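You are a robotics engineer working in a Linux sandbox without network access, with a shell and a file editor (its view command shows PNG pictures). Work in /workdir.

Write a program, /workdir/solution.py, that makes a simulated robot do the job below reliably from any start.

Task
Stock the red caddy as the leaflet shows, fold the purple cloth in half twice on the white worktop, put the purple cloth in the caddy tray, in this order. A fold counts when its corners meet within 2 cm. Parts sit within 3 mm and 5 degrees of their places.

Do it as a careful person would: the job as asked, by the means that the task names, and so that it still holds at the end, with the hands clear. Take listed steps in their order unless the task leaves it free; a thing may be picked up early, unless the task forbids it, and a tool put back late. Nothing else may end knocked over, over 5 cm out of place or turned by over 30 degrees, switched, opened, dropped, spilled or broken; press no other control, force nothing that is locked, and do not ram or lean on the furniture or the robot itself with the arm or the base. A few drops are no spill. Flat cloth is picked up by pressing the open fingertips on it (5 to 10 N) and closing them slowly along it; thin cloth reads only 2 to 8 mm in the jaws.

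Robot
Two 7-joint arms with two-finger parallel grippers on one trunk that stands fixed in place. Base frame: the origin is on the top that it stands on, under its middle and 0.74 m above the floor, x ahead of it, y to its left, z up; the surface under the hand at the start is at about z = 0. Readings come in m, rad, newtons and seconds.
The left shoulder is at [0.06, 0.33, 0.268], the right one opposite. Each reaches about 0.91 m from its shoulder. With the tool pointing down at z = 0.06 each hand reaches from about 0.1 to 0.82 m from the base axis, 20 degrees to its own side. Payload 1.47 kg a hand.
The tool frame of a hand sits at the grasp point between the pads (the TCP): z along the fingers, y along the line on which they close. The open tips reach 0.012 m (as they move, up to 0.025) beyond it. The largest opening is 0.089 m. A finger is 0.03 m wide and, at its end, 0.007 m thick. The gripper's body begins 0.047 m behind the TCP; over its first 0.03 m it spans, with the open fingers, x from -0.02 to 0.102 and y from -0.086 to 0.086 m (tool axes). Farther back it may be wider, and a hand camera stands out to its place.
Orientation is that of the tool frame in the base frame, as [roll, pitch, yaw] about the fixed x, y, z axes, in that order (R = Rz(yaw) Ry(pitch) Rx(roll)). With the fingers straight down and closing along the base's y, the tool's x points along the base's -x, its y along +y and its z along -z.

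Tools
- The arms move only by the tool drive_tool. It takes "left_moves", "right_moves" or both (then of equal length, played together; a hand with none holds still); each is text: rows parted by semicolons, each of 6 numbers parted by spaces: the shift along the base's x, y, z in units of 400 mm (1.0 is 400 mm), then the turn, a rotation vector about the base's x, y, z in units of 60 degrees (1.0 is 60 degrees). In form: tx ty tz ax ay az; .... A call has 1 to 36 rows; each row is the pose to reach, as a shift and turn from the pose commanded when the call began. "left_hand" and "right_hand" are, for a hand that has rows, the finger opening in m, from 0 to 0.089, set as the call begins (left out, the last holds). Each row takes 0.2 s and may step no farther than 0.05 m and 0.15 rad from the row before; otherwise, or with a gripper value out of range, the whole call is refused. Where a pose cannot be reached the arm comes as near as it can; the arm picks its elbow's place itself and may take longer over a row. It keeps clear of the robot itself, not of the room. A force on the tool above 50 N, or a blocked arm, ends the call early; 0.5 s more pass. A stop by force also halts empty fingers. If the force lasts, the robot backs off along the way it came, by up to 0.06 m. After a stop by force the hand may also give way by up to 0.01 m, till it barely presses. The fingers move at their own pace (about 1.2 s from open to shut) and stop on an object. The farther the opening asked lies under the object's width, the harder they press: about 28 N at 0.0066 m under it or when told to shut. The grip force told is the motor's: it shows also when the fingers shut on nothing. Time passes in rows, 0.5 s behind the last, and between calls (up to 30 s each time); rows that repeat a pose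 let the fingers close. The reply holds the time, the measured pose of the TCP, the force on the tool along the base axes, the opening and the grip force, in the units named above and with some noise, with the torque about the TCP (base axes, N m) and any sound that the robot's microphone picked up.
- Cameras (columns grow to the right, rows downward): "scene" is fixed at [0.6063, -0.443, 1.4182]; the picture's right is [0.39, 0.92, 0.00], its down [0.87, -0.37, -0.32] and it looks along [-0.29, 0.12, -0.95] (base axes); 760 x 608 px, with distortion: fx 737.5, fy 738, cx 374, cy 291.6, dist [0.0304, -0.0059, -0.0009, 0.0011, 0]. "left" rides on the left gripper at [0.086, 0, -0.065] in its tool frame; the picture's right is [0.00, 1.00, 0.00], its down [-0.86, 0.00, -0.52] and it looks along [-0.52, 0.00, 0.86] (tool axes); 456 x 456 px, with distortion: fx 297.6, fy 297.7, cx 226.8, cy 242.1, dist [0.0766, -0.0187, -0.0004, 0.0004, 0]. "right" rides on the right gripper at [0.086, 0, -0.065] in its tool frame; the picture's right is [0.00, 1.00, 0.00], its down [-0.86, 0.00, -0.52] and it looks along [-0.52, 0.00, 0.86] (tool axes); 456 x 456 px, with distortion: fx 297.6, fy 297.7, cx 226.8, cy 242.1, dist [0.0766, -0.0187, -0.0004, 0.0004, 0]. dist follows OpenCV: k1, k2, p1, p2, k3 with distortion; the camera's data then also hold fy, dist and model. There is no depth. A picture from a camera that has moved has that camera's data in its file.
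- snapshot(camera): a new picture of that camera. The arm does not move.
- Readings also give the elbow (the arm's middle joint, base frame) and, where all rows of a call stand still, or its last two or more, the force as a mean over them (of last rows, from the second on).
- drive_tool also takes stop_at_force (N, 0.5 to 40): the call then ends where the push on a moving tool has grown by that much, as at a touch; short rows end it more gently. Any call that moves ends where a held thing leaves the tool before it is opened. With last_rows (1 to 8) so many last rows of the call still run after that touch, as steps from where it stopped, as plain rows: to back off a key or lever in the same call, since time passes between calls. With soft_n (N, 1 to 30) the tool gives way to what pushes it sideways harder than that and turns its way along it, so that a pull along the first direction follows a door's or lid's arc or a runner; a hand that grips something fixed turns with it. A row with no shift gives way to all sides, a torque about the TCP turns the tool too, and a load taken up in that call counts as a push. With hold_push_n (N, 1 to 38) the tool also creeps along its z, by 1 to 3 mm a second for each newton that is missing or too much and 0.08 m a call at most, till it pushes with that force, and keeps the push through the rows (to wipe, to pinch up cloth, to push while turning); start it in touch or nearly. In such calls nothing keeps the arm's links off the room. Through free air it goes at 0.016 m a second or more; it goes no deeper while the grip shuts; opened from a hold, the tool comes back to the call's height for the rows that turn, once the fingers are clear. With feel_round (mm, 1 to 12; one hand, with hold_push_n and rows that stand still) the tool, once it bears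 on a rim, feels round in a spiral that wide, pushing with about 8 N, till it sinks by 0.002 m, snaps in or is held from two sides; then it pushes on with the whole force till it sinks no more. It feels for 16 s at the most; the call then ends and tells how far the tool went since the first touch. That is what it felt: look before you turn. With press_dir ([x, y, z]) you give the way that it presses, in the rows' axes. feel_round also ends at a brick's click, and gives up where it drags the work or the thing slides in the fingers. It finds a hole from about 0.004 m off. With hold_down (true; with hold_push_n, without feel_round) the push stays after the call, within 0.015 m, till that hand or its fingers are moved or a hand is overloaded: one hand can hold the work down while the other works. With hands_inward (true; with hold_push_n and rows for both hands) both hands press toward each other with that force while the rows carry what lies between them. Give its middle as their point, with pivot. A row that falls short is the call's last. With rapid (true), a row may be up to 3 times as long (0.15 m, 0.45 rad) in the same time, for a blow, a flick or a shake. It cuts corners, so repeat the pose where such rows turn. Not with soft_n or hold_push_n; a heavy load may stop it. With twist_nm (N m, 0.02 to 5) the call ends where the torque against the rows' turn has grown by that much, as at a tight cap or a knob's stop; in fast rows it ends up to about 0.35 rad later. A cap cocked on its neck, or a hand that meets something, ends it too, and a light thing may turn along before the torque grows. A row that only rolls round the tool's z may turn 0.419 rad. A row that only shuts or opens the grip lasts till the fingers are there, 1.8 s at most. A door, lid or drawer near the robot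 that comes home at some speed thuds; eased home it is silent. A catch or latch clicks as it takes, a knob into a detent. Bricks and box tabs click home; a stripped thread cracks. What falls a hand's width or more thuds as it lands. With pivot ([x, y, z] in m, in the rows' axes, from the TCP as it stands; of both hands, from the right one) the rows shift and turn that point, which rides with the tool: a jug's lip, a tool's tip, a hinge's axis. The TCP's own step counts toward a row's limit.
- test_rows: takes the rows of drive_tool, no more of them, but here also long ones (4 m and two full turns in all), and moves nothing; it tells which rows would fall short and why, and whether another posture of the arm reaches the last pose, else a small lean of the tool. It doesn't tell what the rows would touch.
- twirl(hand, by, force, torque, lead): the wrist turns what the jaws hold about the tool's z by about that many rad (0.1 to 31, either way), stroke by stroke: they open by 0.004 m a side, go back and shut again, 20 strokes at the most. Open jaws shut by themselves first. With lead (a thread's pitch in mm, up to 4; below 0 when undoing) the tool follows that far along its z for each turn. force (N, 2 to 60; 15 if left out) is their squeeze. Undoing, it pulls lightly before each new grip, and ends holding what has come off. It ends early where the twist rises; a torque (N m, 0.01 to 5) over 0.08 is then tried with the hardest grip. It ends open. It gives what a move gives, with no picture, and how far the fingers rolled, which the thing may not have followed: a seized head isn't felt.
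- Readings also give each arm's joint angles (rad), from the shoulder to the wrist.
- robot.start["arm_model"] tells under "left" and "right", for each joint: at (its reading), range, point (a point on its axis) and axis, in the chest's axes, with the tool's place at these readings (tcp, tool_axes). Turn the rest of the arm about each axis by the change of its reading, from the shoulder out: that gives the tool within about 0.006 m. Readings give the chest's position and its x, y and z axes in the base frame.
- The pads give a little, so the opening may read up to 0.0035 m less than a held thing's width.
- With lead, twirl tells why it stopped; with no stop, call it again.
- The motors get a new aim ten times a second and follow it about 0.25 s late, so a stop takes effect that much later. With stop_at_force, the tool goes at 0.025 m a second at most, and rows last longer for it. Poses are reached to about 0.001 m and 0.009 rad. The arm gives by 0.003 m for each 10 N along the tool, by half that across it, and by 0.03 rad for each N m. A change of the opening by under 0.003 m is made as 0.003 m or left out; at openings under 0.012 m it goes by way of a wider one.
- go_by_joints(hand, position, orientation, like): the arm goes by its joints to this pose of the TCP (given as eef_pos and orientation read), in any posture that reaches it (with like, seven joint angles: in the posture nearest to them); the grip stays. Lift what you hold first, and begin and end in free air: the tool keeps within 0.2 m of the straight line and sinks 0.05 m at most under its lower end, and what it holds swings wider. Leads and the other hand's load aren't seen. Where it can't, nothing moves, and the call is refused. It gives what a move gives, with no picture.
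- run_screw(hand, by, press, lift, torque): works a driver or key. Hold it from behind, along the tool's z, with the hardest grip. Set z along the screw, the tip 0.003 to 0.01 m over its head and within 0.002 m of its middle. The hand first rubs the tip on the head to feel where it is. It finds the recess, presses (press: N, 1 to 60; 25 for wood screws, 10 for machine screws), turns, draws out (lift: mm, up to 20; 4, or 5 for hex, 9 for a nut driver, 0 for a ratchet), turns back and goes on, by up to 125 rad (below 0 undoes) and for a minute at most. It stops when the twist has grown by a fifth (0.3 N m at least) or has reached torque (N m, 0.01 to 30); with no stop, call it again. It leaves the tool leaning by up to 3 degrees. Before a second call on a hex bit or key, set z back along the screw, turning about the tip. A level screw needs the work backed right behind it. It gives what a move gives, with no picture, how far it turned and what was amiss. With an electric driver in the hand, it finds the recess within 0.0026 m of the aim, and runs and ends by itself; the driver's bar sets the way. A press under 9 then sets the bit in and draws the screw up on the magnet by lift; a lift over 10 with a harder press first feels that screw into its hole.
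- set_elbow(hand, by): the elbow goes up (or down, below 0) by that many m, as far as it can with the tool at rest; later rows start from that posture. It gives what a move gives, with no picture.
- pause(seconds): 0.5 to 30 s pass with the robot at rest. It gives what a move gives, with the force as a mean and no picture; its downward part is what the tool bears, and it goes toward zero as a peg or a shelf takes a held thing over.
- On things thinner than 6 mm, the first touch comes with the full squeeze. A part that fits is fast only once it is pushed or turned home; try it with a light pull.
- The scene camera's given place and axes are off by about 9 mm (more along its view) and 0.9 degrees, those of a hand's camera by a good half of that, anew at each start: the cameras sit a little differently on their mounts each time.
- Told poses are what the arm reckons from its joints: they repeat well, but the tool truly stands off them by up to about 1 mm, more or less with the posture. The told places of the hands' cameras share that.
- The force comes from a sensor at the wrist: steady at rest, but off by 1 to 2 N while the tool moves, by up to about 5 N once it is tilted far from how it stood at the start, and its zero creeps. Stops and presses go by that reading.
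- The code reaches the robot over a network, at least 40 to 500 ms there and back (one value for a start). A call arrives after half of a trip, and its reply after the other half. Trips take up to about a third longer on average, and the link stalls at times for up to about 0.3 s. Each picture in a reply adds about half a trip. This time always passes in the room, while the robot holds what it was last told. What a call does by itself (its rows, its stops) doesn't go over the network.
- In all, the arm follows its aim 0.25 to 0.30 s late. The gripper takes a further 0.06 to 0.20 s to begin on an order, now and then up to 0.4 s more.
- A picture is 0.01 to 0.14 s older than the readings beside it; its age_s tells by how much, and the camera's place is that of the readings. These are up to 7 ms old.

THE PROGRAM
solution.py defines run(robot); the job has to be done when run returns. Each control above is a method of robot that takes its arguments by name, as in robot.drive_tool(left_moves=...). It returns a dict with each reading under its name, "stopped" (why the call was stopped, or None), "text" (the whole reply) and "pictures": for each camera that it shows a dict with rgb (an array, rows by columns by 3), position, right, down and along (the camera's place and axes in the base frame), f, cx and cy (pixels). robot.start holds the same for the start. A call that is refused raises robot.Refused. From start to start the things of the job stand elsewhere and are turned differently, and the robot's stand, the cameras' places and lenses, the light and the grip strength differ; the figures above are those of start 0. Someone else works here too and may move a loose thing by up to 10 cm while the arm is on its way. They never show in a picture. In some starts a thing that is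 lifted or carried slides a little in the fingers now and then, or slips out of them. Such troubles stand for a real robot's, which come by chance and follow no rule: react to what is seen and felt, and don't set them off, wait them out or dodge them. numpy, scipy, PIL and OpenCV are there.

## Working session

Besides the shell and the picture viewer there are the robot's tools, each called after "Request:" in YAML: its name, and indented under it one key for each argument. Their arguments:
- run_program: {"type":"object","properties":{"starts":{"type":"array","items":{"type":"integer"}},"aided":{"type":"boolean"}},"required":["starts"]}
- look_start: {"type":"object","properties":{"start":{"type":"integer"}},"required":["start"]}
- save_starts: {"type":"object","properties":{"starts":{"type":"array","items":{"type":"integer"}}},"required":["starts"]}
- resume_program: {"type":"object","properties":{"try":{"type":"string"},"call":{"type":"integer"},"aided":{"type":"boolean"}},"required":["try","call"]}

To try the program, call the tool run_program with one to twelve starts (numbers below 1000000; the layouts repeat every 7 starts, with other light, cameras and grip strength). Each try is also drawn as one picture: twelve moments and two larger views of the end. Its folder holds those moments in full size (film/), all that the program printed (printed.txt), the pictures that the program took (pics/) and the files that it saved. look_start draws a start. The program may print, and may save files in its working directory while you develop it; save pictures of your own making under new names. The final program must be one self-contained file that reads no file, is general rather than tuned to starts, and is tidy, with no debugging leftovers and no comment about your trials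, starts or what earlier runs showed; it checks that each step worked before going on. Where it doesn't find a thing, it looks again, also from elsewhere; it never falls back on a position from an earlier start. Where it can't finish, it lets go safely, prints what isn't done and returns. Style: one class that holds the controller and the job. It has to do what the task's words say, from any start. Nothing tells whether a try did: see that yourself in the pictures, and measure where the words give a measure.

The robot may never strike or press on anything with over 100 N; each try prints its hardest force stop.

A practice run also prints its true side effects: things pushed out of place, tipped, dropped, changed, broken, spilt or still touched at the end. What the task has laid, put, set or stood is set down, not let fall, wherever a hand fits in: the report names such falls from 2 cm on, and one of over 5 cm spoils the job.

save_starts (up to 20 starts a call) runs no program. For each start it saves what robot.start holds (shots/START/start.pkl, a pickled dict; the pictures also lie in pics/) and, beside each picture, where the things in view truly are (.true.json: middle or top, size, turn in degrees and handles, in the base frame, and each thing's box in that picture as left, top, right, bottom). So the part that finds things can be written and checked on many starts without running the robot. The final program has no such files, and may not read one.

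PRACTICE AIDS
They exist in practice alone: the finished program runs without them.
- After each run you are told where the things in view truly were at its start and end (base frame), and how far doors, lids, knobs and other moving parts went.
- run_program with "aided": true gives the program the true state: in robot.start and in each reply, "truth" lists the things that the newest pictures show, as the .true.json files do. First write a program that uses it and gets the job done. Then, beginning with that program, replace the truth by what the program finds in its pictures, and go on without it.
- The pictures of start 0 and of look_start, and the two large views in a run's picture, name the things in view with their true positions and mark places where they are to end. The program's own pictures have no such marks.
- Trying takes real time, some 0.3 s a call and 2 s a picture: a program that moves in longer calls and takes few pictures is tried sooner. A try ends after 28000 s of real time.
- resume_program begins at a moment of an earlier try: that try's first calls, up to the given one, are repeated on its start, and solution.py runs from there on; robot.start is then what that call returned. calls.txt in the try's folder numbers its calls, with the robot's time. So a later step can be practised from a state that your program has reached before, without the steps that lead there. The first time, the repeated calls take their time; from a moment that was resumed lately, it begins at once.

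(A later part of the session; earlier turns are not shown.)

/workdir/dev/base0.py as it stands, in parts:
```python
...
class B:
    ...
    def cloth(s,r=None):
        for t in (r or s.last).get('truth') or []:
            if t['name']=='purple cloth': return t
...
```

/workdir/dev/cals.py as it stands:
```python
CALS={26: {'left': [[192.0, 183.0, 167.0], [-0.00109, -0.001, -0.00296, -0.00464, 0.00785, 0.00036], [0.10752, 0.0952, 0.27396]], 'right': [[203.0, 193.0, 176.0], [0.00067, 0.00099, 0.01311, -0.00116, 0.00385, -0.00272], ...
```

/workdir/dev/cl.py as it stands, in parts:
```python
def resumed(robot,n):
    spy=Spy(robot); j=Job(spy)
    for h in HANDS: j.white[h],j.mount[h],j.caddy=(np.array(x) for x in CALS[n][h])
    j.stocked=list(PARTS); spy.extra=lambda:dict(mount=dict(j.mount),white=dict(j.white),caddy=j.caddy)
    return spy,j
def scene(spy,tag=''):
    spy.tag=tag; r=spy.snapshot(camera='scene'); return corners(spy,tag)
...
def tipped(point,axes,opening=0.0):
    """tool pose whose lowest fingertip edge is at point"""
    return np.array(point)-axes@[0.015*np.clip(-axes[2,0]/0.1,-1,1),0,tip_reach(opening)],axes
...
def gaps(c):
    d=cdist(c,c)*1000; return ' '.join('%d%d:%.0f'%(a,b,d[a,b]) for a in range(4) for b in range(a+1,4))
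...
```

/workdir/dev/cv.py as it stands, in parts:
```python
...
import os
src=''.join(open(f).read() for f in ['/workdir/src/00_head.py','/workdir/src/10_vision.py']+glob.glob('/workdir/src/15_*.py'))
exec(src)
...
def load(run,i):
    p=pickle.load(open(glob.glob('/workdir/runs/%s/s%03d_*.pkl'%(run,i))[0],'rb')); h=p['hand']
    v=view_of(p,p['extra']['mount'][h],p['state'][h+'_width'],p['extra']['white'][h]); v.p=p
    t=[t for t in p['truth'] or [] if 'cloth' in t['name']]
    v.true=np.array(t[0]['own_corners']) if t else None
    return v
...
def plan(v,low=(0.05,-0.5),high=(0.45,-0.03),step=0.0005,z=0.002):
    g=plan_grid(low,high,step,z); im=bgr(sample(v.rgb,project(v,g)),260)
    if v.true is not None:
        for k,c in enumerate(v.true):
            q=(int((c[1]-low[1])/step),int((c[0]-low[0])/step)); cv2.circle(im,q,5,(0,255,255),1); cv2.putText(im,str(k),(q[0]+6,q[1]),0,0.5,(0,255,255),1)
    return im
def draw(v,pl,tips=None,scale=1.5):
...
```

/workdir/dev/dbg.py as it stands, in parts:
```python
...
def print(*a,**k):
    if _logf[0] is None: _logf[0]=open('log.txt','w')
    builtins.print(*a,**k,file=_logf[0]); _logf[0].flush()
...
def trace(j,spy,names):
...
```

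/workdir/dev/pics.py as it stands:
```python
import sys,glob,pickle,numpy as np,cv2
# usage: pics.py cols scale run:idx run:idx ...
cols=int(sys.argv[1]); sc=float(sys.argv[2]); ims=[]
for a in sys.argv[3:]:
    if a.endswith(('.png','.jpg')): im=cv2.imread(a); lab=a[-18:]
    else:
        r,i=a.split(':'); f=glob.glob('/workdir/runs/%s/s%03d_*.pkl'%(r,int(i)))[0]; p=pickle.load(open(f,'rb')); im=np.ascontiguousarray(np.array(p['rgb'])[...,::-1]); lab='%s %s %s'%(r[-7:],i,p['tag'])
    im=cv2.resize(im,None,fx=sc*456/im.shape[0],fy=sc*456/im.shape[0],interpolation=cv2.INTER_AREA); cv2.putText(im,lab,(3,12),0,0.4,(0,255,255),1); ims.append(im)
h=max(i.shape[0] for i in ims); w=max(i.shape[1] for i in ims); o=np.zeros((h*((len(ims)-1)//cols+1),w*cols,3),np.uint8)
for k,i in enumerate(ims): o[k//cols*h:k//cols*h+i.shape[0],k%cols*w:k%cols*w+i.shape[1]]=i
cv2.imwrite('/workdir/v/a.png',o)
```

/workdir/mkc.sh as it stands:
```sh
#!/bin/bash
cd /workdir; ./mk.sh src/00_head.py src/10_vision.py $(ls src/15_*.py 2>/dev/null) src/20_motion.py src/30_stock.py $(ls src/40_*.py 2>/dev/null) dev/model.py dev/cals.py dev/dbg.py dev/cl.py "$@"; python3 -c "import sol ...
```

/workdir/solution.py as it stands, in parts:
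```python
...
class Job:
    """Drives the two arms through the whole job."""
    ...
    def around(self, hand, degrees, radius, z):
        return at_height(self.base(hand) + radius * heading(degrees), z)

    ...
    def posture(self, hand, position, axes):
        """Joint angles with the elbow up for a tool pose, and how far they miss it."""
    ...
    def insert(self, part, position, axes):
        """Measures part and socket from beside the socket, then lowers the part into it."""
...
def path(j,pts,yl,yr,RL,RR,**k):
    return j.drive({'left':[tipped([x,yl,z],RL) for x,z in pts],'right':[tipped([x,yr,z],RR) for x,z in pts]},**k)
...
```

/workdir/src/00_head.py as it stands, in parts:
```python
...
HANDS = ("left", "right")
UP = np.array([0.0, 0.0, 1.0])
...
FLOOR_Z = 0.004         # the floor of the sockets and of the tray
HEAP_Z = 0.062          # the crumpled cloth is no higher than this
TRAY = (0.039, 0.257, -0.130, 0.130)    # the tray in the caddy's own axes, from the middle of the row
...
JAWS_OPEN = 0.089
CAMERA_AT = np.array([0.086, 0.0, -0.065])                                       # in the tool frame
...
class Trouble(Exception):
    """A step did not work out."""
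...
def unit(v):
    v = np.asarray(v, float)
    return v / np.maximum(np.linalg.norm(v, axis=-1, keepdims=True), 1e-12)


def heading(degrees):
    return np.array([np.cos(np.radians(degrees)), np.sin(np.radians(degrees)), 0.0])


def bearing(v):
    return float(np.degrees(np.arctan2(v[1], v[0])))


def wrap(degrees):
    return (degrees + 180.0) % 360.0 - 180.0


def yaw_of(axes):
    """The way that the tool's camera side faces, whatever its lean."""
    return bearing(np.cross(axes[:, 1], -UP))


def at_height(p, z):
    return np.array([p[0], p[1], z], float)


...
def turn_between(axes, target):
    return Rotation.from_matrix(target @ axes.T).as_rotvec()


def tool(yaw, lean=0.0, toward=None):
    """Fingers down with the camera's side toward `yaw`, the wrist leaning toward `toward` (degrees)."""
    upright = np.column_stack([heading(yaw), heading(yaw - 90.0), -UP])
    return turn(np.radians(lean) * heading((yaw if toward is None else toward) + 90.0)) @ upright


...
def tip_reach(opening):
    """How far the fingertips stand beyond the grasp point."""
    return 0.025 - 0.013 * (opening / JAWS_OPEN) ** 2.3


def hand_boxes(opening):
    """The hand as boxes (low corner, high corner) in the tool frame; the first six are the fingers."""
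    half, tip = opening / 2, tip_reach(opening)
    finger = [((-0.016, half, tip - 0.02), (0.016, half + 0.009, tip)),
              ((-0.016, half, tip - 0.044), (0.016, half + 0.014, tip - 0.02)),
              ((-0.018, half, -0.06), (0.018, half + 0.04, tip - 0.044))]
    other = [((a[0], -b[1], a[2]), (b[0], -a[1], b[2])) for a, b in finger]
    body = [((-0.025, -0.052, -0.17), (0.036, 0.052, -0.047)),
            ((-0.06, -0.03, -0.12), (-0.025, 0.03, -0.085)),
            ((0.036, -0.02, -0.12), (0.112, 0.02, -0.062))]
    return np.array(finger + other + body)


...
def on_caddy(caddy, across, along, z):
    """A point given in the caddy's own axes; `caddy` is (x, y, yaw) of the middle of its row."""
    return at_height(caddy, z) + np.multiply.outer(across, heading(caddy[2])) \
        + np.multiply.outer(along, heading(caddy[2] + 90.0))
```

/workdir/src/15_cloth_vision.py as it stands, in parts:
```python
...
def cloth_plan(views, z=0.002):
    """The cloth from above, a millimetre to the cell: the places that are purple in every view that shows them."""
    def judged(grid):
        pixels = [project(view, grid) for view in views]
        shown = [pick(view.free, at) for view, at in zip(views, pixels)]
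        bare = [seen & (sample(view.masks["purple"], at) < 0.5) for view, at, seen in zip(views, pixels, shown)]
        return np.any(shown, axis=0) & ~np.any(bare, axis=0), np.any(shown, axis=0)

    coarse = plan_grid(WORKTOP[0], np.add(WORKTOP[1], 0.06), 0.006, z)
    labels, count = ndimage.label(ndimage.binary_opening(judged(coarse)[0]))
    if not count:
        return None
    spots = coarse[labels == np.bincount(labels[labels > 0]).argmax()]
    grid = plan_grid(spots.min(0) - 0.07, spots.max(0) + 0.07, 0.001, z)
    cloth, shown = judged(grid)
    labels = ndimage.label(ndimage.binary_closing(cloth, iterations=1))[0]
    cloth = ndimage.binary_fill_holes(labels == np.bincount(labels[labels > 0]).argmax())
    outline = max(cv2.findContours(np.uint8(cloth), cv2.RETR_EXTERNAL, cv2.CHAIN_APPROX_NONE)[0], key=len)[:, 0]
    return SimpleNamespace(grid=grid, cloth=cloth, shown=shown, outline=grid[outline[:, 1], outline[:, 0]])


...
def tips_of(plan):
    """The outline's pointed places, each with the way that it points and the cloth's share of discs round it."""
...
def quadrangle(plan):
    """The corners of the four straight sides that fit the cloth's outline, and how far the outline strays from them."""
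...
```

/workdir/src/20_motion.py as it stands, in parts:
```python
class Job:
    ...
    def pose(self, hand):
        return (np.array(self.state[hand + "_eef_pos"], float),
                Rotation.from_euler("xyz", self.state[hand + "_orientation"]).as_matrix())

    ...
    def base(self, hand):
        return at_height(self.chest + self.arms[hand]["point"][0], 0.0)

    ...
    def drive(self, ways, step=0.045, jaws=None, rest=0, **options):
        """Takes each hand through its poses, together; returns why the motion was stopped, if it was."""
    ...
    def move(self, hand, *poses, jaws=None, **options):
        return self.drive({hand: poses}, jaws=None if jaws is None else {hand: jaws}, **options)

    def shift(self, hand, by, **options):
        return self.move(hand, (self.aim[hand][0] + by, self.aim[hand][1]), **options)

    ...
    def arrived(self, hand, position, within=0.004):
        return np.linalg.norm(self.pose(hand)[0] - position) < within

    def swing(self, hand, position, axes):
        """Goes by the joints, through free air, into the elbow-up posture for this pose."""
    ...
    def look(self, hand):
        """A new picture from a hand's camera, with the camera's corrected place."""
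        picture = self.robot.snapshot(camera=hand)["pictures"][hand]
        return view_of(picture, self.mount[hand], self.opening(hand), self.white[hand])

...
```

View /workdir/v/a.png

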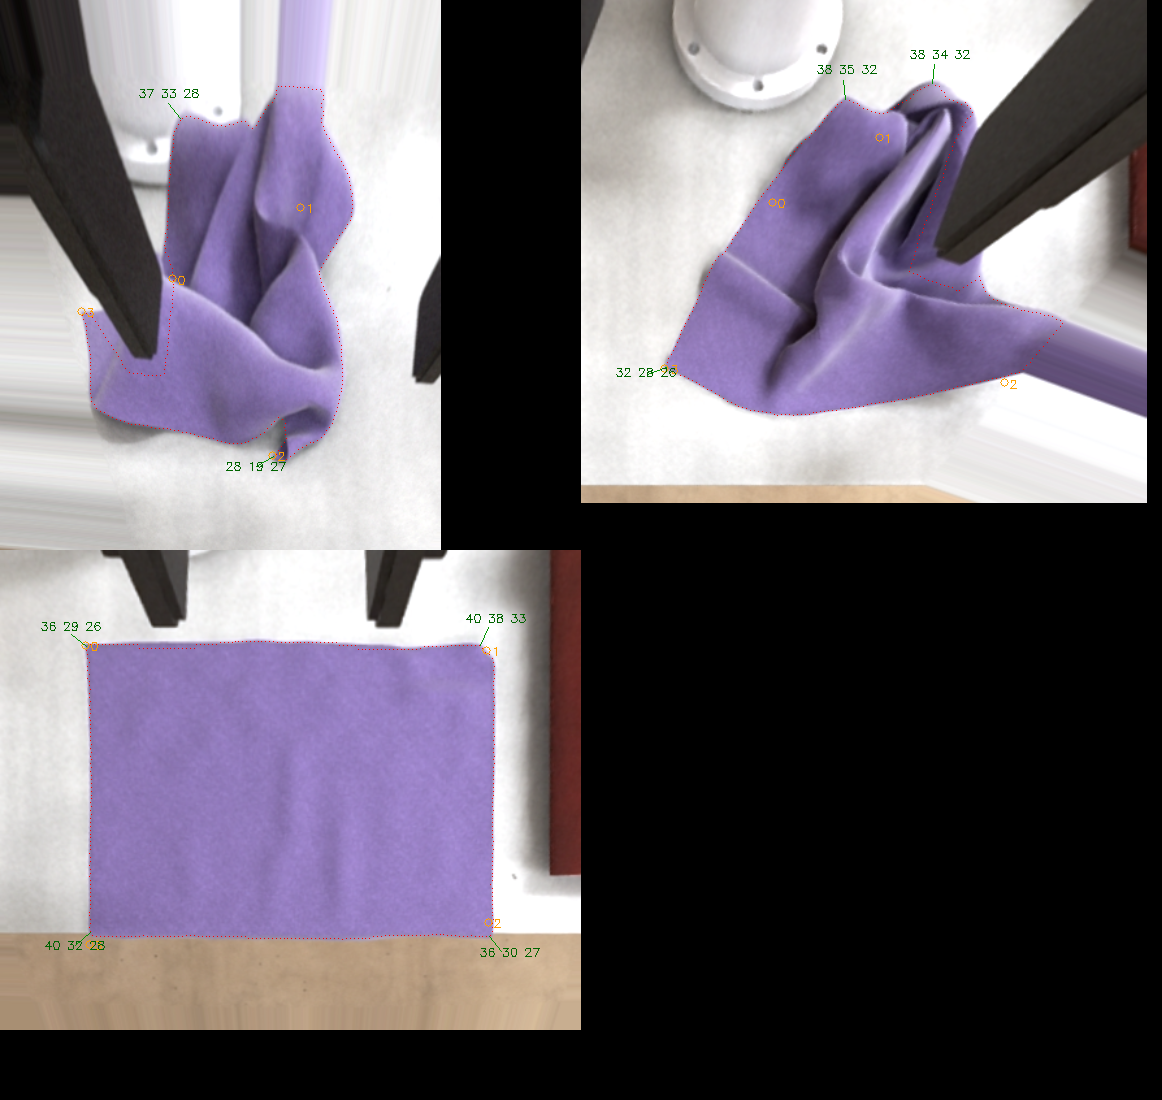

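```bash
cd /workdir; python3 - <<'E'
import re
s=open('src/00_head.py').read()
s=s.replace('''HEAP_Z = 0.062 ''','''CLOTH = 0.31            # the cloth's side
HEAP_Z = 0.062 ''')
s=s.replace('''def hand_boxes(opening):''','''def tipped(point, axes, opening=0.0):
    """The tool pose that has the fingertips' lowest edge at a point."""
    return point - axes @ (0.015 * np.clip(-axes[2, 0] / 0.1, -1, 1), 0.0, tip_reach(opening)), axes


def hand_boxes(opening):''')
open('src/00_head.py','w').write(s)
E
sed -i '/^def tipped/,/return np.array(point)-axes/d' dev/cl.py
cat >> src/15_cloth_vision.py <<'E'


def oblong(plan, across_x, along_y):
    """The corners (near right, near left, far left, far right) if the cloth lies as a neat oblong of this size."""
    corners, stray = quadrangle(plan)
    corners = corners[np.argsort([-wrap(bearing(corner - corners.mean(0)) + 180.0) % 360 for corner in corners])]
    corners = np.roll(corners, 1, 0)
    sides = np.linalg.norm(corners - np.roll(corners, -1, 0), axis=1)
    fits = all(low < side < high for side, (low, high) in zip(sides, (along_y, across_x) * 2))
    return corners if fits and stray < 0.009 else None


def bite_of(plan, tip, depth):
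    """Where, which way and how wide the open fingers go down to take in a tip's last `depth` and little else."""
    if tip.shares[1] > 0.235:
        return tip.at - (depth + 0.008) * tip.out, bearing(tip.out), 0.04
    near = plan.grid[plan.cloth & (np.linalg.norm(plan.grid - tip.at, axis=2) < 0.06)]
    end = near[np.linalg.norm(near - tip.at, axis=1) < 0.012]
    options = []
    for yaw in bearing(tip.out) + np.arange(-80, 81, 5):
        out, side = heading(yaw), heading(yaw + 90)
        middle = out * ((end @ out).max() - depth + 0.015) + side * (end @ side).mean()
        swept = near[(np.abs((near - middle) @ out) < 0.018) & (np.abs((near - middle) @ side) < 0.024)]
        options.append((len(swept), yaw, middle))
    _, yaw, middle = min(options, key=lambda option: option[0])
    return middle, yaw, 0.03
E
cat > /tmp/a.py <<'E'
exec(open('/workdir/dev/cv.py').read())
v=load('022_start27',1); pl=cloth_plan([v]); t=tips_of(pl)[1]; print(t, bite_of(pl,t,0.012))
for run,i in (('026_start27',3),('033_start27',4),('031_start27',4)):
    v=load(run,i); pl=cloth_plan([v]); print(quadrangle(pl)[1],oblong(pl,(0,1),(0,1)))
E
python3 /tmp/a.py | cut -c1-700
```

```text
namespace(at=array([ 0.335, -0.241,  0.002]), out=array([ 0.5021, -0.8648, -0.    ]), shares=array([0.2819, 0.1982, 0.2724], dtype=float32)) (array([ 0.3403, -0.2396,  0.    ]), np.float64(-34.86325303110056), 0.03)
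0.00540771109694288 [[ 0.1879 -0.394   0.    ]
 [ 0.1896 -0.0835  0.    ]
 [ 0.413  -0.0852  0.    ]
 [ 0.413  -0.394   0.    ]]
0.002999984234103248 [[ 0.242  -0.2675  0.    ]
 [ 0.242  -0.1051  0.    ]
 [ 0.3978 -0.1034  0.    ]
 [ 0.3998 -0.2657  0.    ]]
0.0025147732102592246 [[ 0.2423 -0.2754  0.    ]
 [ 0.2369 -0.115   0.    ]
 [ 0.3958 -0.115   0.    ]
 [ 0.401  -0.274   0.    ]]
```

```bash
cd /workdir; python3 - <<'E'
s=open('src/15_cloth_vision.py').read()
s=s.replace('''    corners = corners[np.argsort([-wrap(bearing(corner - corners.mean(0)) + 180.0) % 360 for corner in corners])]
    corners = np.roll(corners, 1, 0)
''','''    corners = corners[np.argsort([(-90.0 - bearing(corner - corners.mean(0))) % 360 for corner in corners])]
''')
open('src/15_cloth_vision.py','w').write(s)
E
cat > src/40_cloth.py <<'E'

    # ------------------------------------------------------------ holding the cloth

    def fingers_at(self, hand, point, yaw, opening=0.0):
        """The pose with the fingertips at a point: upright, but leaning out where the arm's own column is near."""
        out = at_height(point, 0.0) - self.base(hand)
        lean = np.interp(np.linalg.norm(out) + 0.06 * point[2], (0.11, 0.14, 0.18, 0.19), (20, 14, 7, 0))
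        return tipped(np.array(point, float), tool(yaw, lean, bearing(out)), opening)

    def fingertips(self, hand):
        position, axes = self.pose(hand)
        return position + axes[:, 2] * tip_reach(self.opening(hand))

    def holds(self, hand):
        return 0.0007 < self.opening(hand) < 0.02

    def wait_aside(self, hand):
        """Takes an empty hand up and out of the other's way."""
        self.shift(hand, UP * max(0.16 - self.aim[hand][0][2], 0.0))
        side = 1 if hand == "left" else -1
        self.swing(hand, self.base(hand) + (0.38, 0.1 * side, 0.3), tool(20 * side))

    def hover(self, hand, position, axes, jaws):
        """Brings an empty hand to a pose, from above."""
        start, start_axes = self.aim[hand]
        if np.linalg.norm(position - start) > 0.12 or np.linalg.norm(turn_between(start_axes, axes)) > 0.8:
            self.shift(hand, UP * max(0.13 - start[2], 0.0))
            if not self.swing(hand, at_height(position, max(position[2], 0.13)), axes):
                raise Trouble(f"the {hand} hand can't get over the cloth")
        if self.move(hand, (position, axes), jaws=jaws, rest=1) or not self.arrived(hand, position):
            raise Trouble(f"the {hand} hand can't get down to the cloth")

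    def press(self, hand, point, yaw, opening, push, rows):
        """Presses the fingertips on the cloth."""
        self.hover(hand, *self.fingers_at(hand, at_height(point, point[2] + 0.014), yaw, opening), opening)
        self.shift(hand, -UP * 0.026, step=0.005, stop_at_force=4)
        self.shift(hand, np.zeros(3), rest=rows, hold_push_n=push)

    def pinch(self, hand, point, yaw, opening=0.04):
        """Presses the open fingertips on the cloth and closes them along it; returns whether they caught it."""
        self.press(hand, point, yaw, opening, 7, 2)
        self.shift(hand, np.zeros(3), jaws=0.0, rest=5, hold_push_n=7)
        return self.holds(hand)

    def carry(self, ways, step=0.02, rest=1):
        """Takes the fingertips that hold the cloth through places (point, yaw), the hands together."""
        poses = {hand: [self.fingers_at(hand, *place) for place in way] for hand, way in ways.items()}
        if self.drive(poses, step=step, rest=rest) or not all(self.holds(hand) for hand in ways):
            raise Trouble("the cloth slipped out of a hand")
        if not all(self.arrived(hand, way[-1][0], 0.01) for hand, way in poses.items()):
            raise Trouble("the hands could not carry the cloth all the way")

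    def carry_between(self, middles, apart, yaw, **options):
        """Carries the cloth between both hands, the left one `apart` from the right one and facing `yaw`."""
        self.carry({"left": [(middle + apart / 2, yaw) for middle in np.array(middles)],
                    "right": [(middle - apart / 2, yaw + 180) for middle in np.array(middles)]}, **options)

    def release(self, hands, opening=0.04):
        """Opens the fingers and takes them straight up."""
        self.drive({hand: [self.aim[hand]] for hand in hands}, jaws=dict.fromkeys(hands, opening))
        self.drive({hand: [(self.aim[hand][0] + UP * 0.08, self.aim[hand][1])] for hand in hands}, step=0.025)

    # ------------------------------------------------------------ spreading the cloth

    def view_cloth(self):
        """The cloth from above, through the right hand's camera, from as many places as it takes."""
        views = []
        for y in (-0.24, -0.42, -0.05, 0.15, -0.65):
            self.shift("right", UP * max(0.13 - self.aim["right"][0][2], 0.0), jaws=JAWS_OPEN)
            if self.swing("right", np.array([0.3, y, 0.27]), tool(0, -8)):
                views.append(self.look("right"))
                plan = cloth_plan(views)
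                if plan is not None and (self.holds("left") or np.mean(plan.hidden) < 0.1):
                    return plan
        if plan is None:
            raise Trouble("the cloth was not found")
        return plan

    def take_tip(self, hand, tip):
        """Looks at a tip from straight above and pinches it; returns the way that the tip points in the hand."""
        yaw = bearing(tip.out)
        self.hover(hand, at_height(tip.at + 0.015 * tip.out, 0.16) - tool(yaw) @ CAMERA_AT, tool(yaw), 0.06)
        plan = cloth_plan([self.look(hand)])
        tips = [other for other in (tips_of(plan) if plan else []) if np.linalg.norm(other.at - tip.at) < 0.03]
        if not tips:
            raise Trouble("a corner of the cloth is not where it was")
        tip = min(tips, key=lambda other: other.shares[:2].sum())
        for depth in (0.012, 0.018):
            point, yaw, opening = bite_of(plan, tip, depth)
            if self.pinch(hand, at_height(point, 0.0), yaw, opening):
                return yaw
            self.release([hand], opening)
        raise Trouble("a corner of the cloth could not be pinched")

    def best_tip(self, hand, plan):
        low, high = (0.2, 0.7)
        tips = [tip for tip in tips_of(plan) if low < np.linalg.norm(tip.at - self.base(hand)) < high]
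        if not tips:
            raise Trouble("no corner shows")
        return min(tips, key=lambda tip: tip.shares[:2].sum())

    def spread(self, plan):
        """Takes two corners, lets the cloth hang between them and lays it out."""
        tip = self.best_tip("left", plan)
        self.wait_aside("right")
        yaw = self.take_tip("left", tip)
        self.carry({"left": [(at_height(self.fingertips("left"), 0.03), yaw), ((0.35, -0.12, 0.05), yaw / 2 + 15)]}, 0.015)
        self.take_tip("right", self.best_tip("right", self.view_cloth()))
        apart = min(np.linalg.norm(self.fingertips("left") - self.fingertips("right")), 0.24)
        self.carry({hand: [(self.fingertips(hand) + UP * 0.04, yaw_of(self.aim[hand][1]))] for hand in HANDS}, rest=0)
        self.carry_between([(0.3, -0.1 - apart / 2, 0.34)], apart * heading(90), 90, step=0.025, rest=3)
        self.shift("right", -heading(90) * (0.43 - apart), step=0.005, stop_at_force=2.5)
        span = np.linalg.norm(self.fingertips("left") - self.fingertips("right"))
        print("span", span)
        apart = heading(90) * (span - 0.008)
        y = -0.083 - apart[1] / 2
        self.carry_between([(0.3, y, 0.33), (0.18, y, 0.33)], apart, 90, step=0.03, rest=6)
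        self.carry_between([(0.185, y, 0.28), (0.25, y, 0.21), (0.33, y, 0.12)], apart, 90, step=0.018)
        self.look("left"), self.look("right")
        self.carry_between([(0.41, y, 0.045), (0.475, y, 0.01)], apart, 90, rest=2)
        self.release(HANDS)

    # ------------------------------------------------------------ folding the cloth

    def flatten(self, corners):
        """Presses the curl out of the spread cloth's two near corners."""
        for hand, corner, inward in (("right", corners[0], 45), ("left", corners[1], -45)):
            self.press(hand, corner + 0.016 * heading(inward), 0 if hand == "right" else 45, 0.0, 8, 10)
            self.release([hand], 0.0)
            self.wait_aside(hand)

    def lift_by_midline(self, left, right):
        """Pinches the cloth at both ends of a line and lifts it till its halves hang side by side."""
        way = unit(left - right)
        grips = {"left": (left - 0.013 * way, bearing(way)), "right": (right + 0.013 * way, bearing(-way))}
        for hand in ("right", "left"):
            if not self.pinch(hand, *grips[hand]):
                raise Trouble("the cloth's edge could not be pinched")
        self.carry({hand: [(self.fingertips(hand) + UP * 0.17, grips[hand][1])] for hand in HANDS}, 0.018, rest=2)
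        return np.linalg.norm(self.fingertips("left") - self.fingertips("right"))

    def fold_first(self, corners):
        """Lifts the spread cloth by its middle and draws it back onto the worktop over the edge."""
        half = np.linalg.norm(corners[1] - corners[0]) / 2 + 0.002
        span = self.lift_by_midline(corners[1] + half * unit(corners[2] - corners[1]),
                                    corners[0] + half * unit(corners[3] - corners[0]))
        self.carry_between([(0.435, -0.235, 0.17), (0.435, -0.235, 0.1)], heading(90) * span, 90, rest=2)
        self.carry_between([(0.39, -0.235, 0.06), (0.33, -0.235, 0.025), (0.25, -0.235, 0.008)],
                           heading(90) * span, 90, step=0.012, rest=2)
        self.release(HANDS)

    def fold_second(self, corners):
        """Lifts the strip by its middle and lays it down with the new crease toward the caddy."""
        bias = 0.005 * unit(corners[0] - corners[1])
        span = self.lift_by_midline(corners[2:].mean(0) + bias, corners[:2].mean(0) + bias)
        self.carry_between([(0.316, -0.28, 0.165)], heading(0) * span, 0, rest=4)
        self.carry_between([(0.316, -0.245, 0.125), (0.313, -0.19, 0.075), (0.31, -0.125, 0.025), (0.308, -0.085, 0.008)],
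                           heading(0) * span, 0, step=0.01, rest=2)
        self.release(HANDS, 0.03)

    def stow(self, corners):
        """Draws the folded cloth by its crease over the caddy's wall into the tray."""
        way = unit(corners[1] + corners[2] - corners[0] - corners[3])
        point = corners[1:3].mean(0) - 0.005 * way
        if not self.pinch("right", point, bearing(way) - 90):
            raise Trouble("the folded cloth could not be pinched")
        self.carry({"right": [(on_caddy(self.caddy, *place), self.caddy[2] + yaw) for place, yaw in (
            ((0.165, -0.17, 0.09), 10), ((0.145, -0.11, 0.095), 10), ((0.145, -0.04, 0.06), 0),
            ((0.148, 0.03, 0.03), 0), ((0.148, 0.085, 0.014), 0))]}, step=0.012, rest=2)
        self.release(["right"], 0.035)
E
cat > dev/c12.py <<'E'
def run(robot):
    spy,j=resumed(robot,27); spy.limit=900
    trace(j,spy,['pinch','view_cloth'])
    pl=j.view_cloth(); q=oblong(pl,(0.14,0.18),(0.14,0.18)); print(q, gaps(corners(spy)))
    c=j.carry
    def c2(w,**k):
        for i in range(5):
            c({'right':w['right'][i:i+1]},**dict(k,rest=0)); print(gaps(scene(spy,'drag%d'%i)))
    j.carry=c2
    j.stow(q); j.look('right'); print(gaps(corners(spy,'end')))
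    j.swing('right',np.array([0.3,0.095,0.27]),tool(0,-8)); j.look('right'); print(gaps(corners(spy,'end')))
    print('real',time.time()-spy.t0)
E
sed -i 's/    return SimpleNamespace(grid=grid, cloth=cloth, shown=shown, outline=grid\[outline\[:, 1\], outline\[:, 0\]\])/    cells = outline[:, 1], outline[:, 0]\n    return SimpleNamespace(grid=grid, cloth=cloth, outline=grid[cells], hidden=disc_mean(~shown, 10)[cells] > 0.01)/; /hidden = on_plan(plan, disc_mean(~plan.shown/d; s/(blunt < 0.4) \& ~hidden)/(blunt < 0.4) \& ~plan.hidden)/' src/15_cloth_vision.py
./mkc.sh dev/c12.py; tail -3 runs/033_start27/calls.txt | cut -c1-100
```

```text
195 362.9 s go_by_joints
196 366.5 s go_by_joints
197 366.8 s snapshot
```

Request:
resume_program:
  try: "033_start27"
  call: 197
  aided: true

```text
start 27: the program ran to its end; ended at 398 s after 24 calls; force stops 0; side effects: none; picture: runs/036_start27/film.png
truly, at the start (base frame, m): cleaner can middle [0.228, -0.463, 0.067], turned 131.0 degrees; dye can middle [0.075, -0.676, 0.067], turned 136.0 degrees; developer can middle [0.033, -0.518, 0.067], turned 167.0 degrees; pocket lamp middle [0.115, -0.518, 0.052], turned 96.0 degrees; marking crayon middle [0.355, -0.521, 0.043], turned 116.0 degrees; purple cloth middle [0.227, -0.266, 0.019], its own corners [[0.198, -0.319, 0.001], [0.143, -0.22, 0.001], [0.334, -0.242, 0.001], [0.223, -0.389, 0.002]], 28% lying open; white worktop top [0.044, -0.24, 0.0], turned 90.0 degrees; caddy tray top [0.254, 0.095, 0.004], turned 90.0 degrees; clipboard middle [-0.148, -0.73, 0.009], turned 94.0 degrees; red caddy middle [0.217, 0.095, 0.021], turned 90.0 degrees
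truly, at the end (base frame, m): cleaner can middle [0.107, -0.003, 0.071], turned 179.0 degrees; dye can middle [0.108, 0.058, 0.071], turned -62.0 degrees; developer can middle [0.108, 0.157, 0.071], turned -50.0 degrees; pocket lamp middle [0.108, 0.108, 0.056], turned -100.0 degrees; marking crayon middle [0.107, 0.204, 0.047], turned 67.0 degrees; purple cloth middle [0.258, 0.11, 0.007], its own corners [[0.332, 0.031, 0.014], [0.33, 0.034, 0.005], [0.335, 0.039, 0.006], [0.33, 0.031, 0.015]], 26% lying open; white worktop top [0.044, -0.24, 0.0], turned 90.0 degrees; caddy tray top [0.254, 0.095, 0.004], turned 90.0 degrees; red caddy middle [0.217, 0.095, 0.021], turned 90.0 degrees
```

```bash
cd /workdir; cut -c1-200 runs/036_start27/log.txt; python3 dev/pics.py 4 0.7 036_start27:{1,2,3,4,5,6,7}
```

```text
[370 s0] view_cloth  -> view
[370 s0]  [[400, -265, 6], [385, -250, 1], [401, -248, 1], [398, -265, 8]] open 0.26 top 0.018
[[ 0.242  -0.2675  0.    ]
 [ 0.242  -0.1052  0.    ]
 [ 0.3976 -0.1036  0.    ]
 [ 0.3999 -0.2657  0.    ]] 01:22 02:18 03:3 12:16 13:21 23:19
[380 s0] pinch right -> True
[382 s1] drag0 [[368, -153, 10], [364, -149, 1], [368, -139, 2], [365, -152, 12]] open 0.18 top 0.099
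01:11 02:16 03:4 12:11 13:11 23:17
[385 s2] drag1 [[339, -111, 8], [336, -107, 1], [341, -98, 1], [337, -111, 10]] open 0.18 top 0.104
01:9 02:15 03:3 12:10 13:10 23:16
[387 s3] drag2 [[333, -62, 8], [329, -53, 6], [334, -51, 7], [332, -62, 12]] open 0.2 top 0.069
01:10 02:11 03:4 12:5 13:11 23:12
[390 s4] drag3 [[330, -20, 14], [328, -16, 5], [333, -11, 6], [328, -20, 15]] open 0.24 top 0.039
01:10 02:12 03:2 12:7 13:11 23:14
[392 s5] drag4 [[332, 31, 14], [330, 34, 5], [335, 39, 6], [330, 31, 15]] open 0.25 top 0.025
01:10 02:12 03:2 12:7 13:10 23:13
[395 s6] end [[332, 31, 14], [330, 34, 5], [335, 39, 6], [330, 31, 15]] open 0.26 top 0.018
01:10 02:12 03:2 12:7 13:10 23:13
[397 s7] end [[332, 31, 14], [330, 34, 5], [335, 39, 6], [330, 31, 15]] open 0.26 top 0.018
01:10 02:12 03:2 12:7 13:10 23:13
real 122.11550188064575
```

View /workdir/v/a.png

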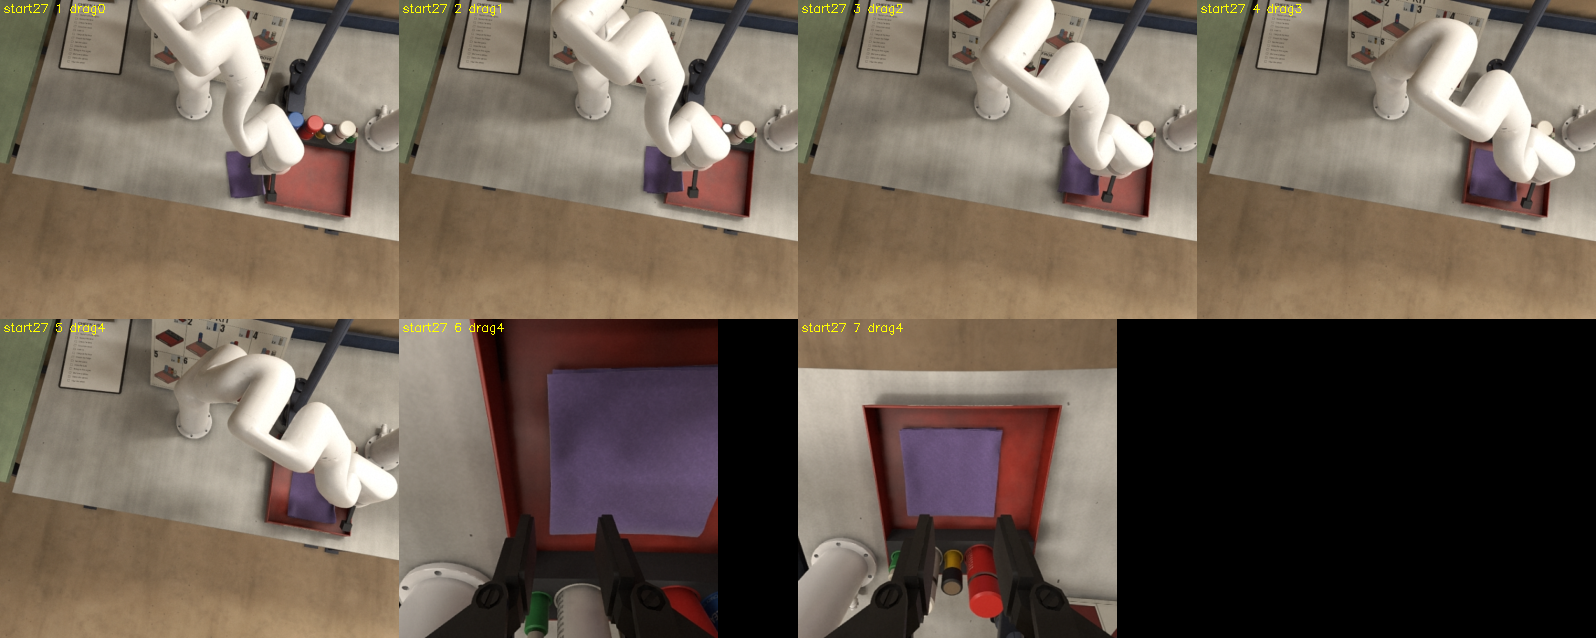

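```bash
cd /workdir; cat >> src/40_cloth.py <<'E'

    def in_tray(self, corners):
        across_row, along_row, _ = np.transpose((corners - at_height(self.caddy, 0.0)) @ tool(self.caddy[2]))
        return np.all((across_row > TRAY[0]) & (across_row < TRAY[1]) & (np.abs(along_row) < TRAY[3]))

    def put_down(self):
        """After a mishap: lays what the hands still hold of the cloth on the worktop."""
        self.release(HANDS)

    def fold_and_stow(self):
        """Looks at the cloth and takes the next step that its shape calls for, till it lies folded in the tray."""
        folds = 0
        for _ in range(24):
            try:
                self.wait_aside("left")
                plan = self.view_cloth()
                sheet = oblong(plan, (0.19, 0.25), (0.3, 0.325))
                strip = oblong(plan, (0.148, 0.168), (0.3, 0.325)) if folds == 1 else None
                square = oblong(plan, (0.148, 0.17), (0.148, 0.172)) if folds == 2 else None
                if square is not None and self.in_tray(square):
                    return
                if square is not None:
                    self.stow(square)
                elif strip is not None:
                    self.fold_second(strip)
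                    folds = 2
                elif sheet is not None:
                    self.flatten(sheet)
                    self.fold_first(sheet)
                    folds = 1
                else:
                    folds = 0
                    self.spread(plan)
            except Trouble as trouble:
                print(f"Trying again: {trouble}")
                self.put_down()
        raise Trouble("the cloth could not be folded and laid in the tray")
E
cat >> dev/cl.py <<'E'
def ctrace(j,spy):
    spy.extra=lambda:dict(mount=dict(j.mount),white=dict(j.white),caddy=j.caddy)
    trace(j,spy,['take_tip','spread','flatten','fold_first','fold_second','stow','put_down'])
    vc=j.view_cloth
    def vc2():
        spy.tag='view'; pl=vc(); q,s=quadrangle(pl)
        if 'purple cloth' in spy.truth: c=corners(spy,'view'); print('    ',gaps(c))
        print('     quad',np.round(q[:,:2]*1000).astype(int).tolist(),np.round(np.linalg.norm(q-np.roll(q,1,0),axis=1)*1000),'stray %.4f'%s); return pl
    j.view_cloth=vc2
    pi=j.pinch
    def pi2(h,p,y,o=0.04):
        r=pi(h,p,y,o); print('     pinch',h,np.round(p,4),'yaw %.0f'%y,o,'w',j.opening(h),j.pose(h)[0]); return r
    j.pinch=pi2
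E
cat > dev/c13.py <<'E'
def run(robot):
    spy,j=resumed(robot,27); spy.limit=1100
    ctrace(j,spy)
    try: j.fold_and_stow()
    except (Trouble,TimeoutError) as e: print('GAVE UP',e)
    print('real',time.time()-spy.t0)
E
./mkc.sh dev/c13.py
```

```text
(no output)
```

Request:
resume_program:
  try: "011_start27"
  call: 100
  aided: true

```text
start 27: the program ran to its end; ended at 521 s after 264 calls; force stops 0; side effects: none; picture: runs/037_start27/film.png
truly, at the start (base frame, m): cleaner can middle [0.228, -0.463, 0.067], turned 131.0 degrees; dye can middle [0.075, -0.676, 0.067], turned 136.0 degrees; developer can middle [0.033, -0.518, 0.067], turned 167.0 degrees; pocket lamp middle [0.115, -0.518, 0.052], turned 96.0 degrees; marking crayon middle [0.355, -0.521, 0.043], turned 116.0 degrees; purple cloth middle [0.227, -0.266, 0.019], its own corners [[0.198, -0.319, 0.001], [0.143, -0.22, 0.001], [0.334, -0.242, 0.001], [0.223, -0.389, 0.002]], 28% lying open; white worktop top [0.044, -0.24, 0.0], turned 90.0 degrees; caddy tray top [0.254, 0.095, 0.004], turned 90.0 degrees; clipboard middle [-0.148, -0.73, 0.009], turned 94.0 degrees; red caddy middle [0.217, 0.095, 0.021], turned 90.0 degrees
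truly, at the end (base frame, m): cleaner can middle [0.107, -0.003, 0.071], turned 179.0 degrees; dye can middle [0.108, 0.058, 0.071], turned -62.0 degrees; developer can middle [0.108, 0.157, 0.071], turned -50.0 degrees; pocket lamp middle [0.108, 0.108, 0.056], turned -100.0 degrees; marking crayon middle [0.107, 0.204, 0.047], turned 67.0 degrees; purple cloth middle [0.227, -0.266, 0.019], its own corners [[0.198, -0.319, 0.001], [0.143, -0.22, 0.001], [0.334, -0.242, 0.001], [0.223, -0.389, 0.002]], 28% lying open; white worktop top [0.044, -0.24, 0.0], turned 90.0 degrees; caddy tray top [0.254, 0.095, 0.004], turned 90.0 degrees
```

```bash
cd /workdir; cut -c1-200 runs/037_start27/log.txt | head -70
```

```text
[189 s0] view [[198, -319, 1], [143, -220, 1], [334, -242, 1], [223, -389, 2]] open 0.28 top 0.061
     01:113 02:156 03:74 12:192 13:187 23:184
     quad [[157, -312], [302, -418], [328, -192], [121, -203]] [115. 179. 227. 207.] stray 0.0238
  REFUSED go_by_joints it found no way there; nothing moved
[193] take_tip TROUBLE the left hand can't get over the cloth
[193] spread TROUBLE the left hand can't get over the cloth
Trying again: the left hand can't get over the cloth
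[197 s0] put_down  -> None
[203 s1] view [[198, -319, 1], [143, -220, 1], [334, -242, 1], [223, -389, 2]] open 0.28 top 0.061
     01:113 02:156 03:74 12:192 13:187 23:184
     quad [[157, -312], [303, -419], [328, -193], [121, -202]] [115. 181. 228. 206.] stray 0.0237
  REFUSED go_by_joints it found no way there; nothing moved
[207] take_tip TROUBLE the left hand can't get over the cloth
[207] spread TROUBLE the left hand can't get over the cloth
Trying again: the left hand can't get over the cloth
[210 s1] put_down  -> None
[216 s2] view [[198, -319, 1], [143, -220, 1], [334, -242, 1], [223, -389, 2]] open 0.28 top 0.061
     01:113 02:156 03:74 12:192 13:187 23:184
     quad [[160, -315], [303, -416], [328, -191], [121, -205]] [117. 174. 226. 208.] stray 0.0251
  REFUSED go_by_joints it found no way there; nothing moved
[221] take_tip TROUBLE the left hand can't get over the cloth
[221] spread TROUBLE the left hand can't get over the cloth
Trying again: the left hand can't get over the cloth
[225 s2] put_down  -> None
[231 s3] view [[198, -319, 1], [143, -220, 1], [334, -242, 1], [223, -389, 2]] open 0.28 top 0.061
     01:113 02:156 03:74 12:192 13:187 23:184
     quad [[157, -313], [302, -417], [329, -192], [120, -204]] [115. 178. 226. 209.] stray 0.0243
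  REFUSED go_by_joints it found no way there; nothing moved
[235] take_tip TROUBLE the left hand can't get over the cloth
[235] spread TROUBLE the left hand can't get over the cloth
Trying again: the left hand can't get over the cloth
[238 s3] put_down  -> None
[244 s4] view [[198, -319, 1], [143, -220, 1], [334, -242, 1], [223, -389, 2]] open 0.28 top 0.061
     01:113 02:156 03:74 12:192 13:187 23:184
     quad [[160, -314], [302, -416], [328, -192], [120, -202]] [119. 175. 226. 208.] stray 0.0246
  REFUSED go_by_joints it found no way there; nothing moved
[249] take_tip TROUBLE the left hand can't get over the cloth
[249] spread TROUBLE the left hand can't get over the cloth
Trying again: the left hand can't get over the cloth
[253 s4] put_down  -> None
[259 s5] view [[198, -319, 1], [143, -220, 1], [334, -242, 1], [223, -389, 2]] open 0.28 top 0.061
     01:113 02:156 03:74 12:192 13:187 23:184
     quad [[156, -311], [302, -418], [328, -192], [122, -202]] [114. 181. 227. 206.] stray 0.0237
  REFUSED go_by_joints it found no way there; nothing moved
[264] take_tip TROUBLE the left hand can't get over the cloth
[264] spread TROUBLE the left hand can't get over the cloth
Trying again: the left hand can't get over the cloth
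[268 s5] put_down  -> None
[273 s6] view [[198, -319, 1], [143, -220, 1], [334, -242, 1], [223, -389, 2]] open 0.28 top 0.061
     01:113 02:156 03:74 12:192 13:187 23:184
     quad [[155, -311], [302, -418], [327, -193], [121, -202]] [114. 182. 226. 206.] stray 0.0250
  REFUSED go_by_joints it found no way there; nothing moved
[278] take_tip TROUBLE the left hand can't get over the cloth
[278] spread TROUBLE the left hand can't get over the cloth
Trying again: the left hand can't get over the cloth
[282 s6] put_down  -> None
[288 s7] view [[198, -319, 1], [143, -220, 1], [334, -242, 1], [223, -389, 2]] open 0.28 top 0.061
     01:113 02:156 03:74 12:192 13:187 23:184
     quad [[154, -309], [302, -418], [328, -192], [122, -203]] [111. 183. 227. 207.] stray 0.0243
  REFUSED go_by_joints it found no way there; nothing moved
[293] take_tip TROUBLE the left hand can't get over the cloth
[293] spread TROUBLE the left hand can't get over the cloth
Trying again: the left hand can't get over the cloth
[297 s7] put_down  -> None
[303 s8] view [[198, -319, 1], [143, -220, 1], [334, -242, 1], [223, -389, 2]] open 0.28 top 0.061
     01:113 02:156 03:74 12:192 13:187 23:184
     quad [[156, -312], [303, -417], [328, -191], [123, -204]] [114. 180. 227. 206.] stray 0.0241
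  REFUSED go_by_joints it found no way there; nothing moved
[306] take_tip TROUBLE the left hand can't get over the cloth
[306] spread TROUBLE the left hand can't get over the cloth
```

```bash
cd /workdir; cat > dev/tips.py <<'E'
exec(open('/workdir/dev/cv.py').read())
ims=[]
for a in sys.argv[2:]:
    run,ii=a.split(':'); vs=[load(run,int(i)) for i in ii.split(',')]; v=vs[0]
    pl=cloth_plan(vs)
    if pl is None: print('none',a); continue
    ts=tips_of(pl); im=draw(v,pl,ts,float(os.environ.get('S',1.2))); cv2.putText(im,a,(3,12),0,0.4,(0,0,255),1); ims.append(im)
    if not os.environ.get('Q'): print(a,v.eye.round(3),' | '.join('%d,%d @%d %s'%(t.at[0]*1000,t.at[1]*1000,bearing(t.out),(t.shares*100).astype(int)) for t in ts))
sheet(ims,int(sys.argv[1]))
E
python3 dev/tips.py 3 037_start27:0 037_start27:1
```

```text
037_start27:0 [ 0.374 -0.236  0.348] 133,-297 @-170 [37 32 29] | 222,-387 @-127 [33 27 26] | 333,-240 @-56 [32 21 29] | 174,-185 @83 [40 37 33] | 116,-215 @162 [22 18 18]
037_start27:1 [ 0.375 -0.236  0.348] 134,-298 @-166 [41 33 29] | 221,-386 @-132 [36 29 27] | 334,-240 @-55 [32 21 28] | 116,-215 @162 [22 17 18]
```

View /workdir/v/a.png

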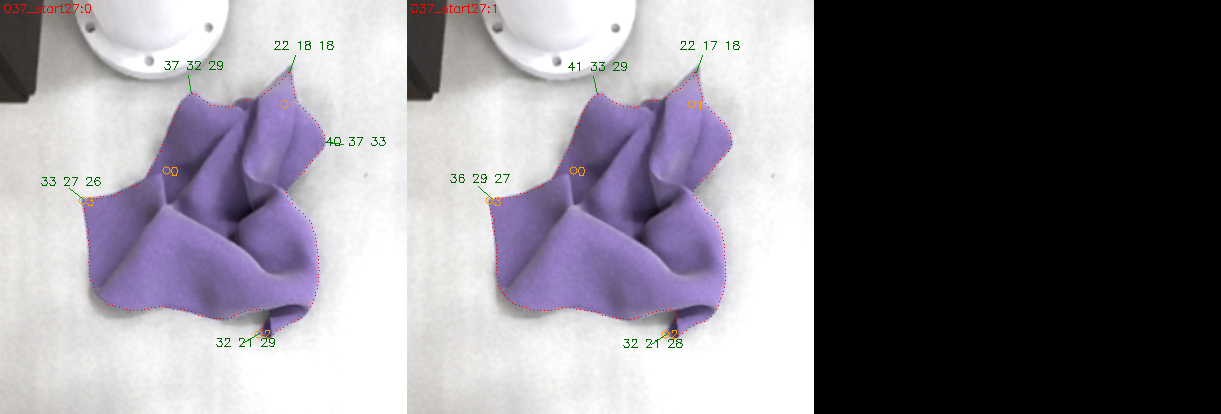

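```bash
cd /workdir; cat > /tmp/a.py <<'E'
import sys,pickle,time; sys.path.insert(0,'/workdir')
from solution import *
import builtins; P=builtins.print
st=pickle.load(open('shots/0/start.pkl','rb'))
class R: start=st
j=Job(R())
for z in (0.0,0.07,0.17,0.33):
    P(z,[(r,round(j.posture('right',*tipped(j.around('right',0,r,z),tool(-40)))[1]*1000,1),round(j.posture('right',*j.fingers_at('right',j.around('right',0,r,z),-40))[1]*1000,1)) for r in (0.12,0.14,0.16,0.17,0.18,0.19,0.2,0.21)])
    P(z,[(r,round(j.posture('left',*tipped(j.around('left',-65,r,z),tool(-40)))[1]*1000,1)) for r in (0.64,0.66,0.68,0.7,0.72,0.74,0.76)])
t=time.time(); j.posture('left',*tipped(j.around('left',-65,0.8,0),tool(-40))); P(time.time()-t)
E
python3 /tmp/a.py
```

```text
0.0 [(0.12, 147.2, 26.2), (0.14, 174.9, 26.5), (0.16, 142.6, 21.2), (0.17, 104.9, 18.5), (0.18, 75.0, 14.1), (0.19, 48.2, 48.2), (0.2, 23.4, 23.4), (0.21, 0.0, 0.0)]
0.0 [(0.64, 0.2), (0.66, 0.0), (0.68, 0.0), (0.7, 0.1), (0.72, 0.2), (0.74, 25.0), (0.76, 42.9)]
0.07 [(0.12, 95.6, 0.0), (0.14, 76.2, 0.0), (0.16, 47.6, 0.0), (0.17, 31.3, 0.0), (0.18, 14.0, 0.0), (0.19, 0.0, 0.0), (0.2, 0.0, 0.0), (0.21, 0.0, 0.0)]
0.07 [(0.64, 0.0), (0.66, 0.1), (0.68, 0.0), (0.7, 0.1), (0.72, 0.2), (0.74, 25.9), (0.76, 40.6)]
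0.17 [(0.12, 0.1, 0.0), (0.14, 0.0, 0.0), (0.16, 0.0, 0.0), (0.17, 0.0, 0.0), (0.18, 0.0, 0.0), (0.19, 0.0, 0.0), (0.2, 0.0, 0.0), (0.21, 0.0, 0.0)]
0.17 [(0.64, 0.0), (0.66, 0.1), (0.68, 0.0), (0.7, 0.3), (0.72, 27.0), (0.74, 43.9), (0.76, 61.7)]
0.33 [(0.12, 0.0, 0.1), (0.14, 0.2, 0.1), (0.16, 0.1, 0.1), (0.17, 0.1, 0.1), (0.18, 0.1, 0.1), (0.19, 0.1, 0.1), (0.2, 0.0, 0.0), (0.21, 0.0, 0.0)]
0.33 [(0.64, 6.3), (0.66, 24.3), (0.68, 40.5), (0.7, 57.0), (0.72, 73.5), (0.74, 90.1), (0.76, 106.9)]
0.013025045394897461
```

```bash
cd /workdir; cat >> /tmp/a.py <<'E'
for r in (0.12,0.14,0.16,0.18,0.19,0.2):
    P(r,[next((l for l in range(40) if j.posture('right',*tipped(j.around('right',0,r,z),tool(0,l)))[1]<0.001),None) for z in (0,0.03,0.07,0.12)])
E
python3 /tmp/a.py | tail -6; grep -n "SHORT" runs/02[0-9]_start27/log.txt | cut -c1-200 | head
```

```text
0.12 [21, 20, 15, 2]
0.14 [17, 16, 11, 0]
0.16 [13, 12, 8, 0]
0.18 [10, 8, 3, 0]
0.19 [8, 6, 0, 0]
0.2 [5, 3, 0, 0]
```

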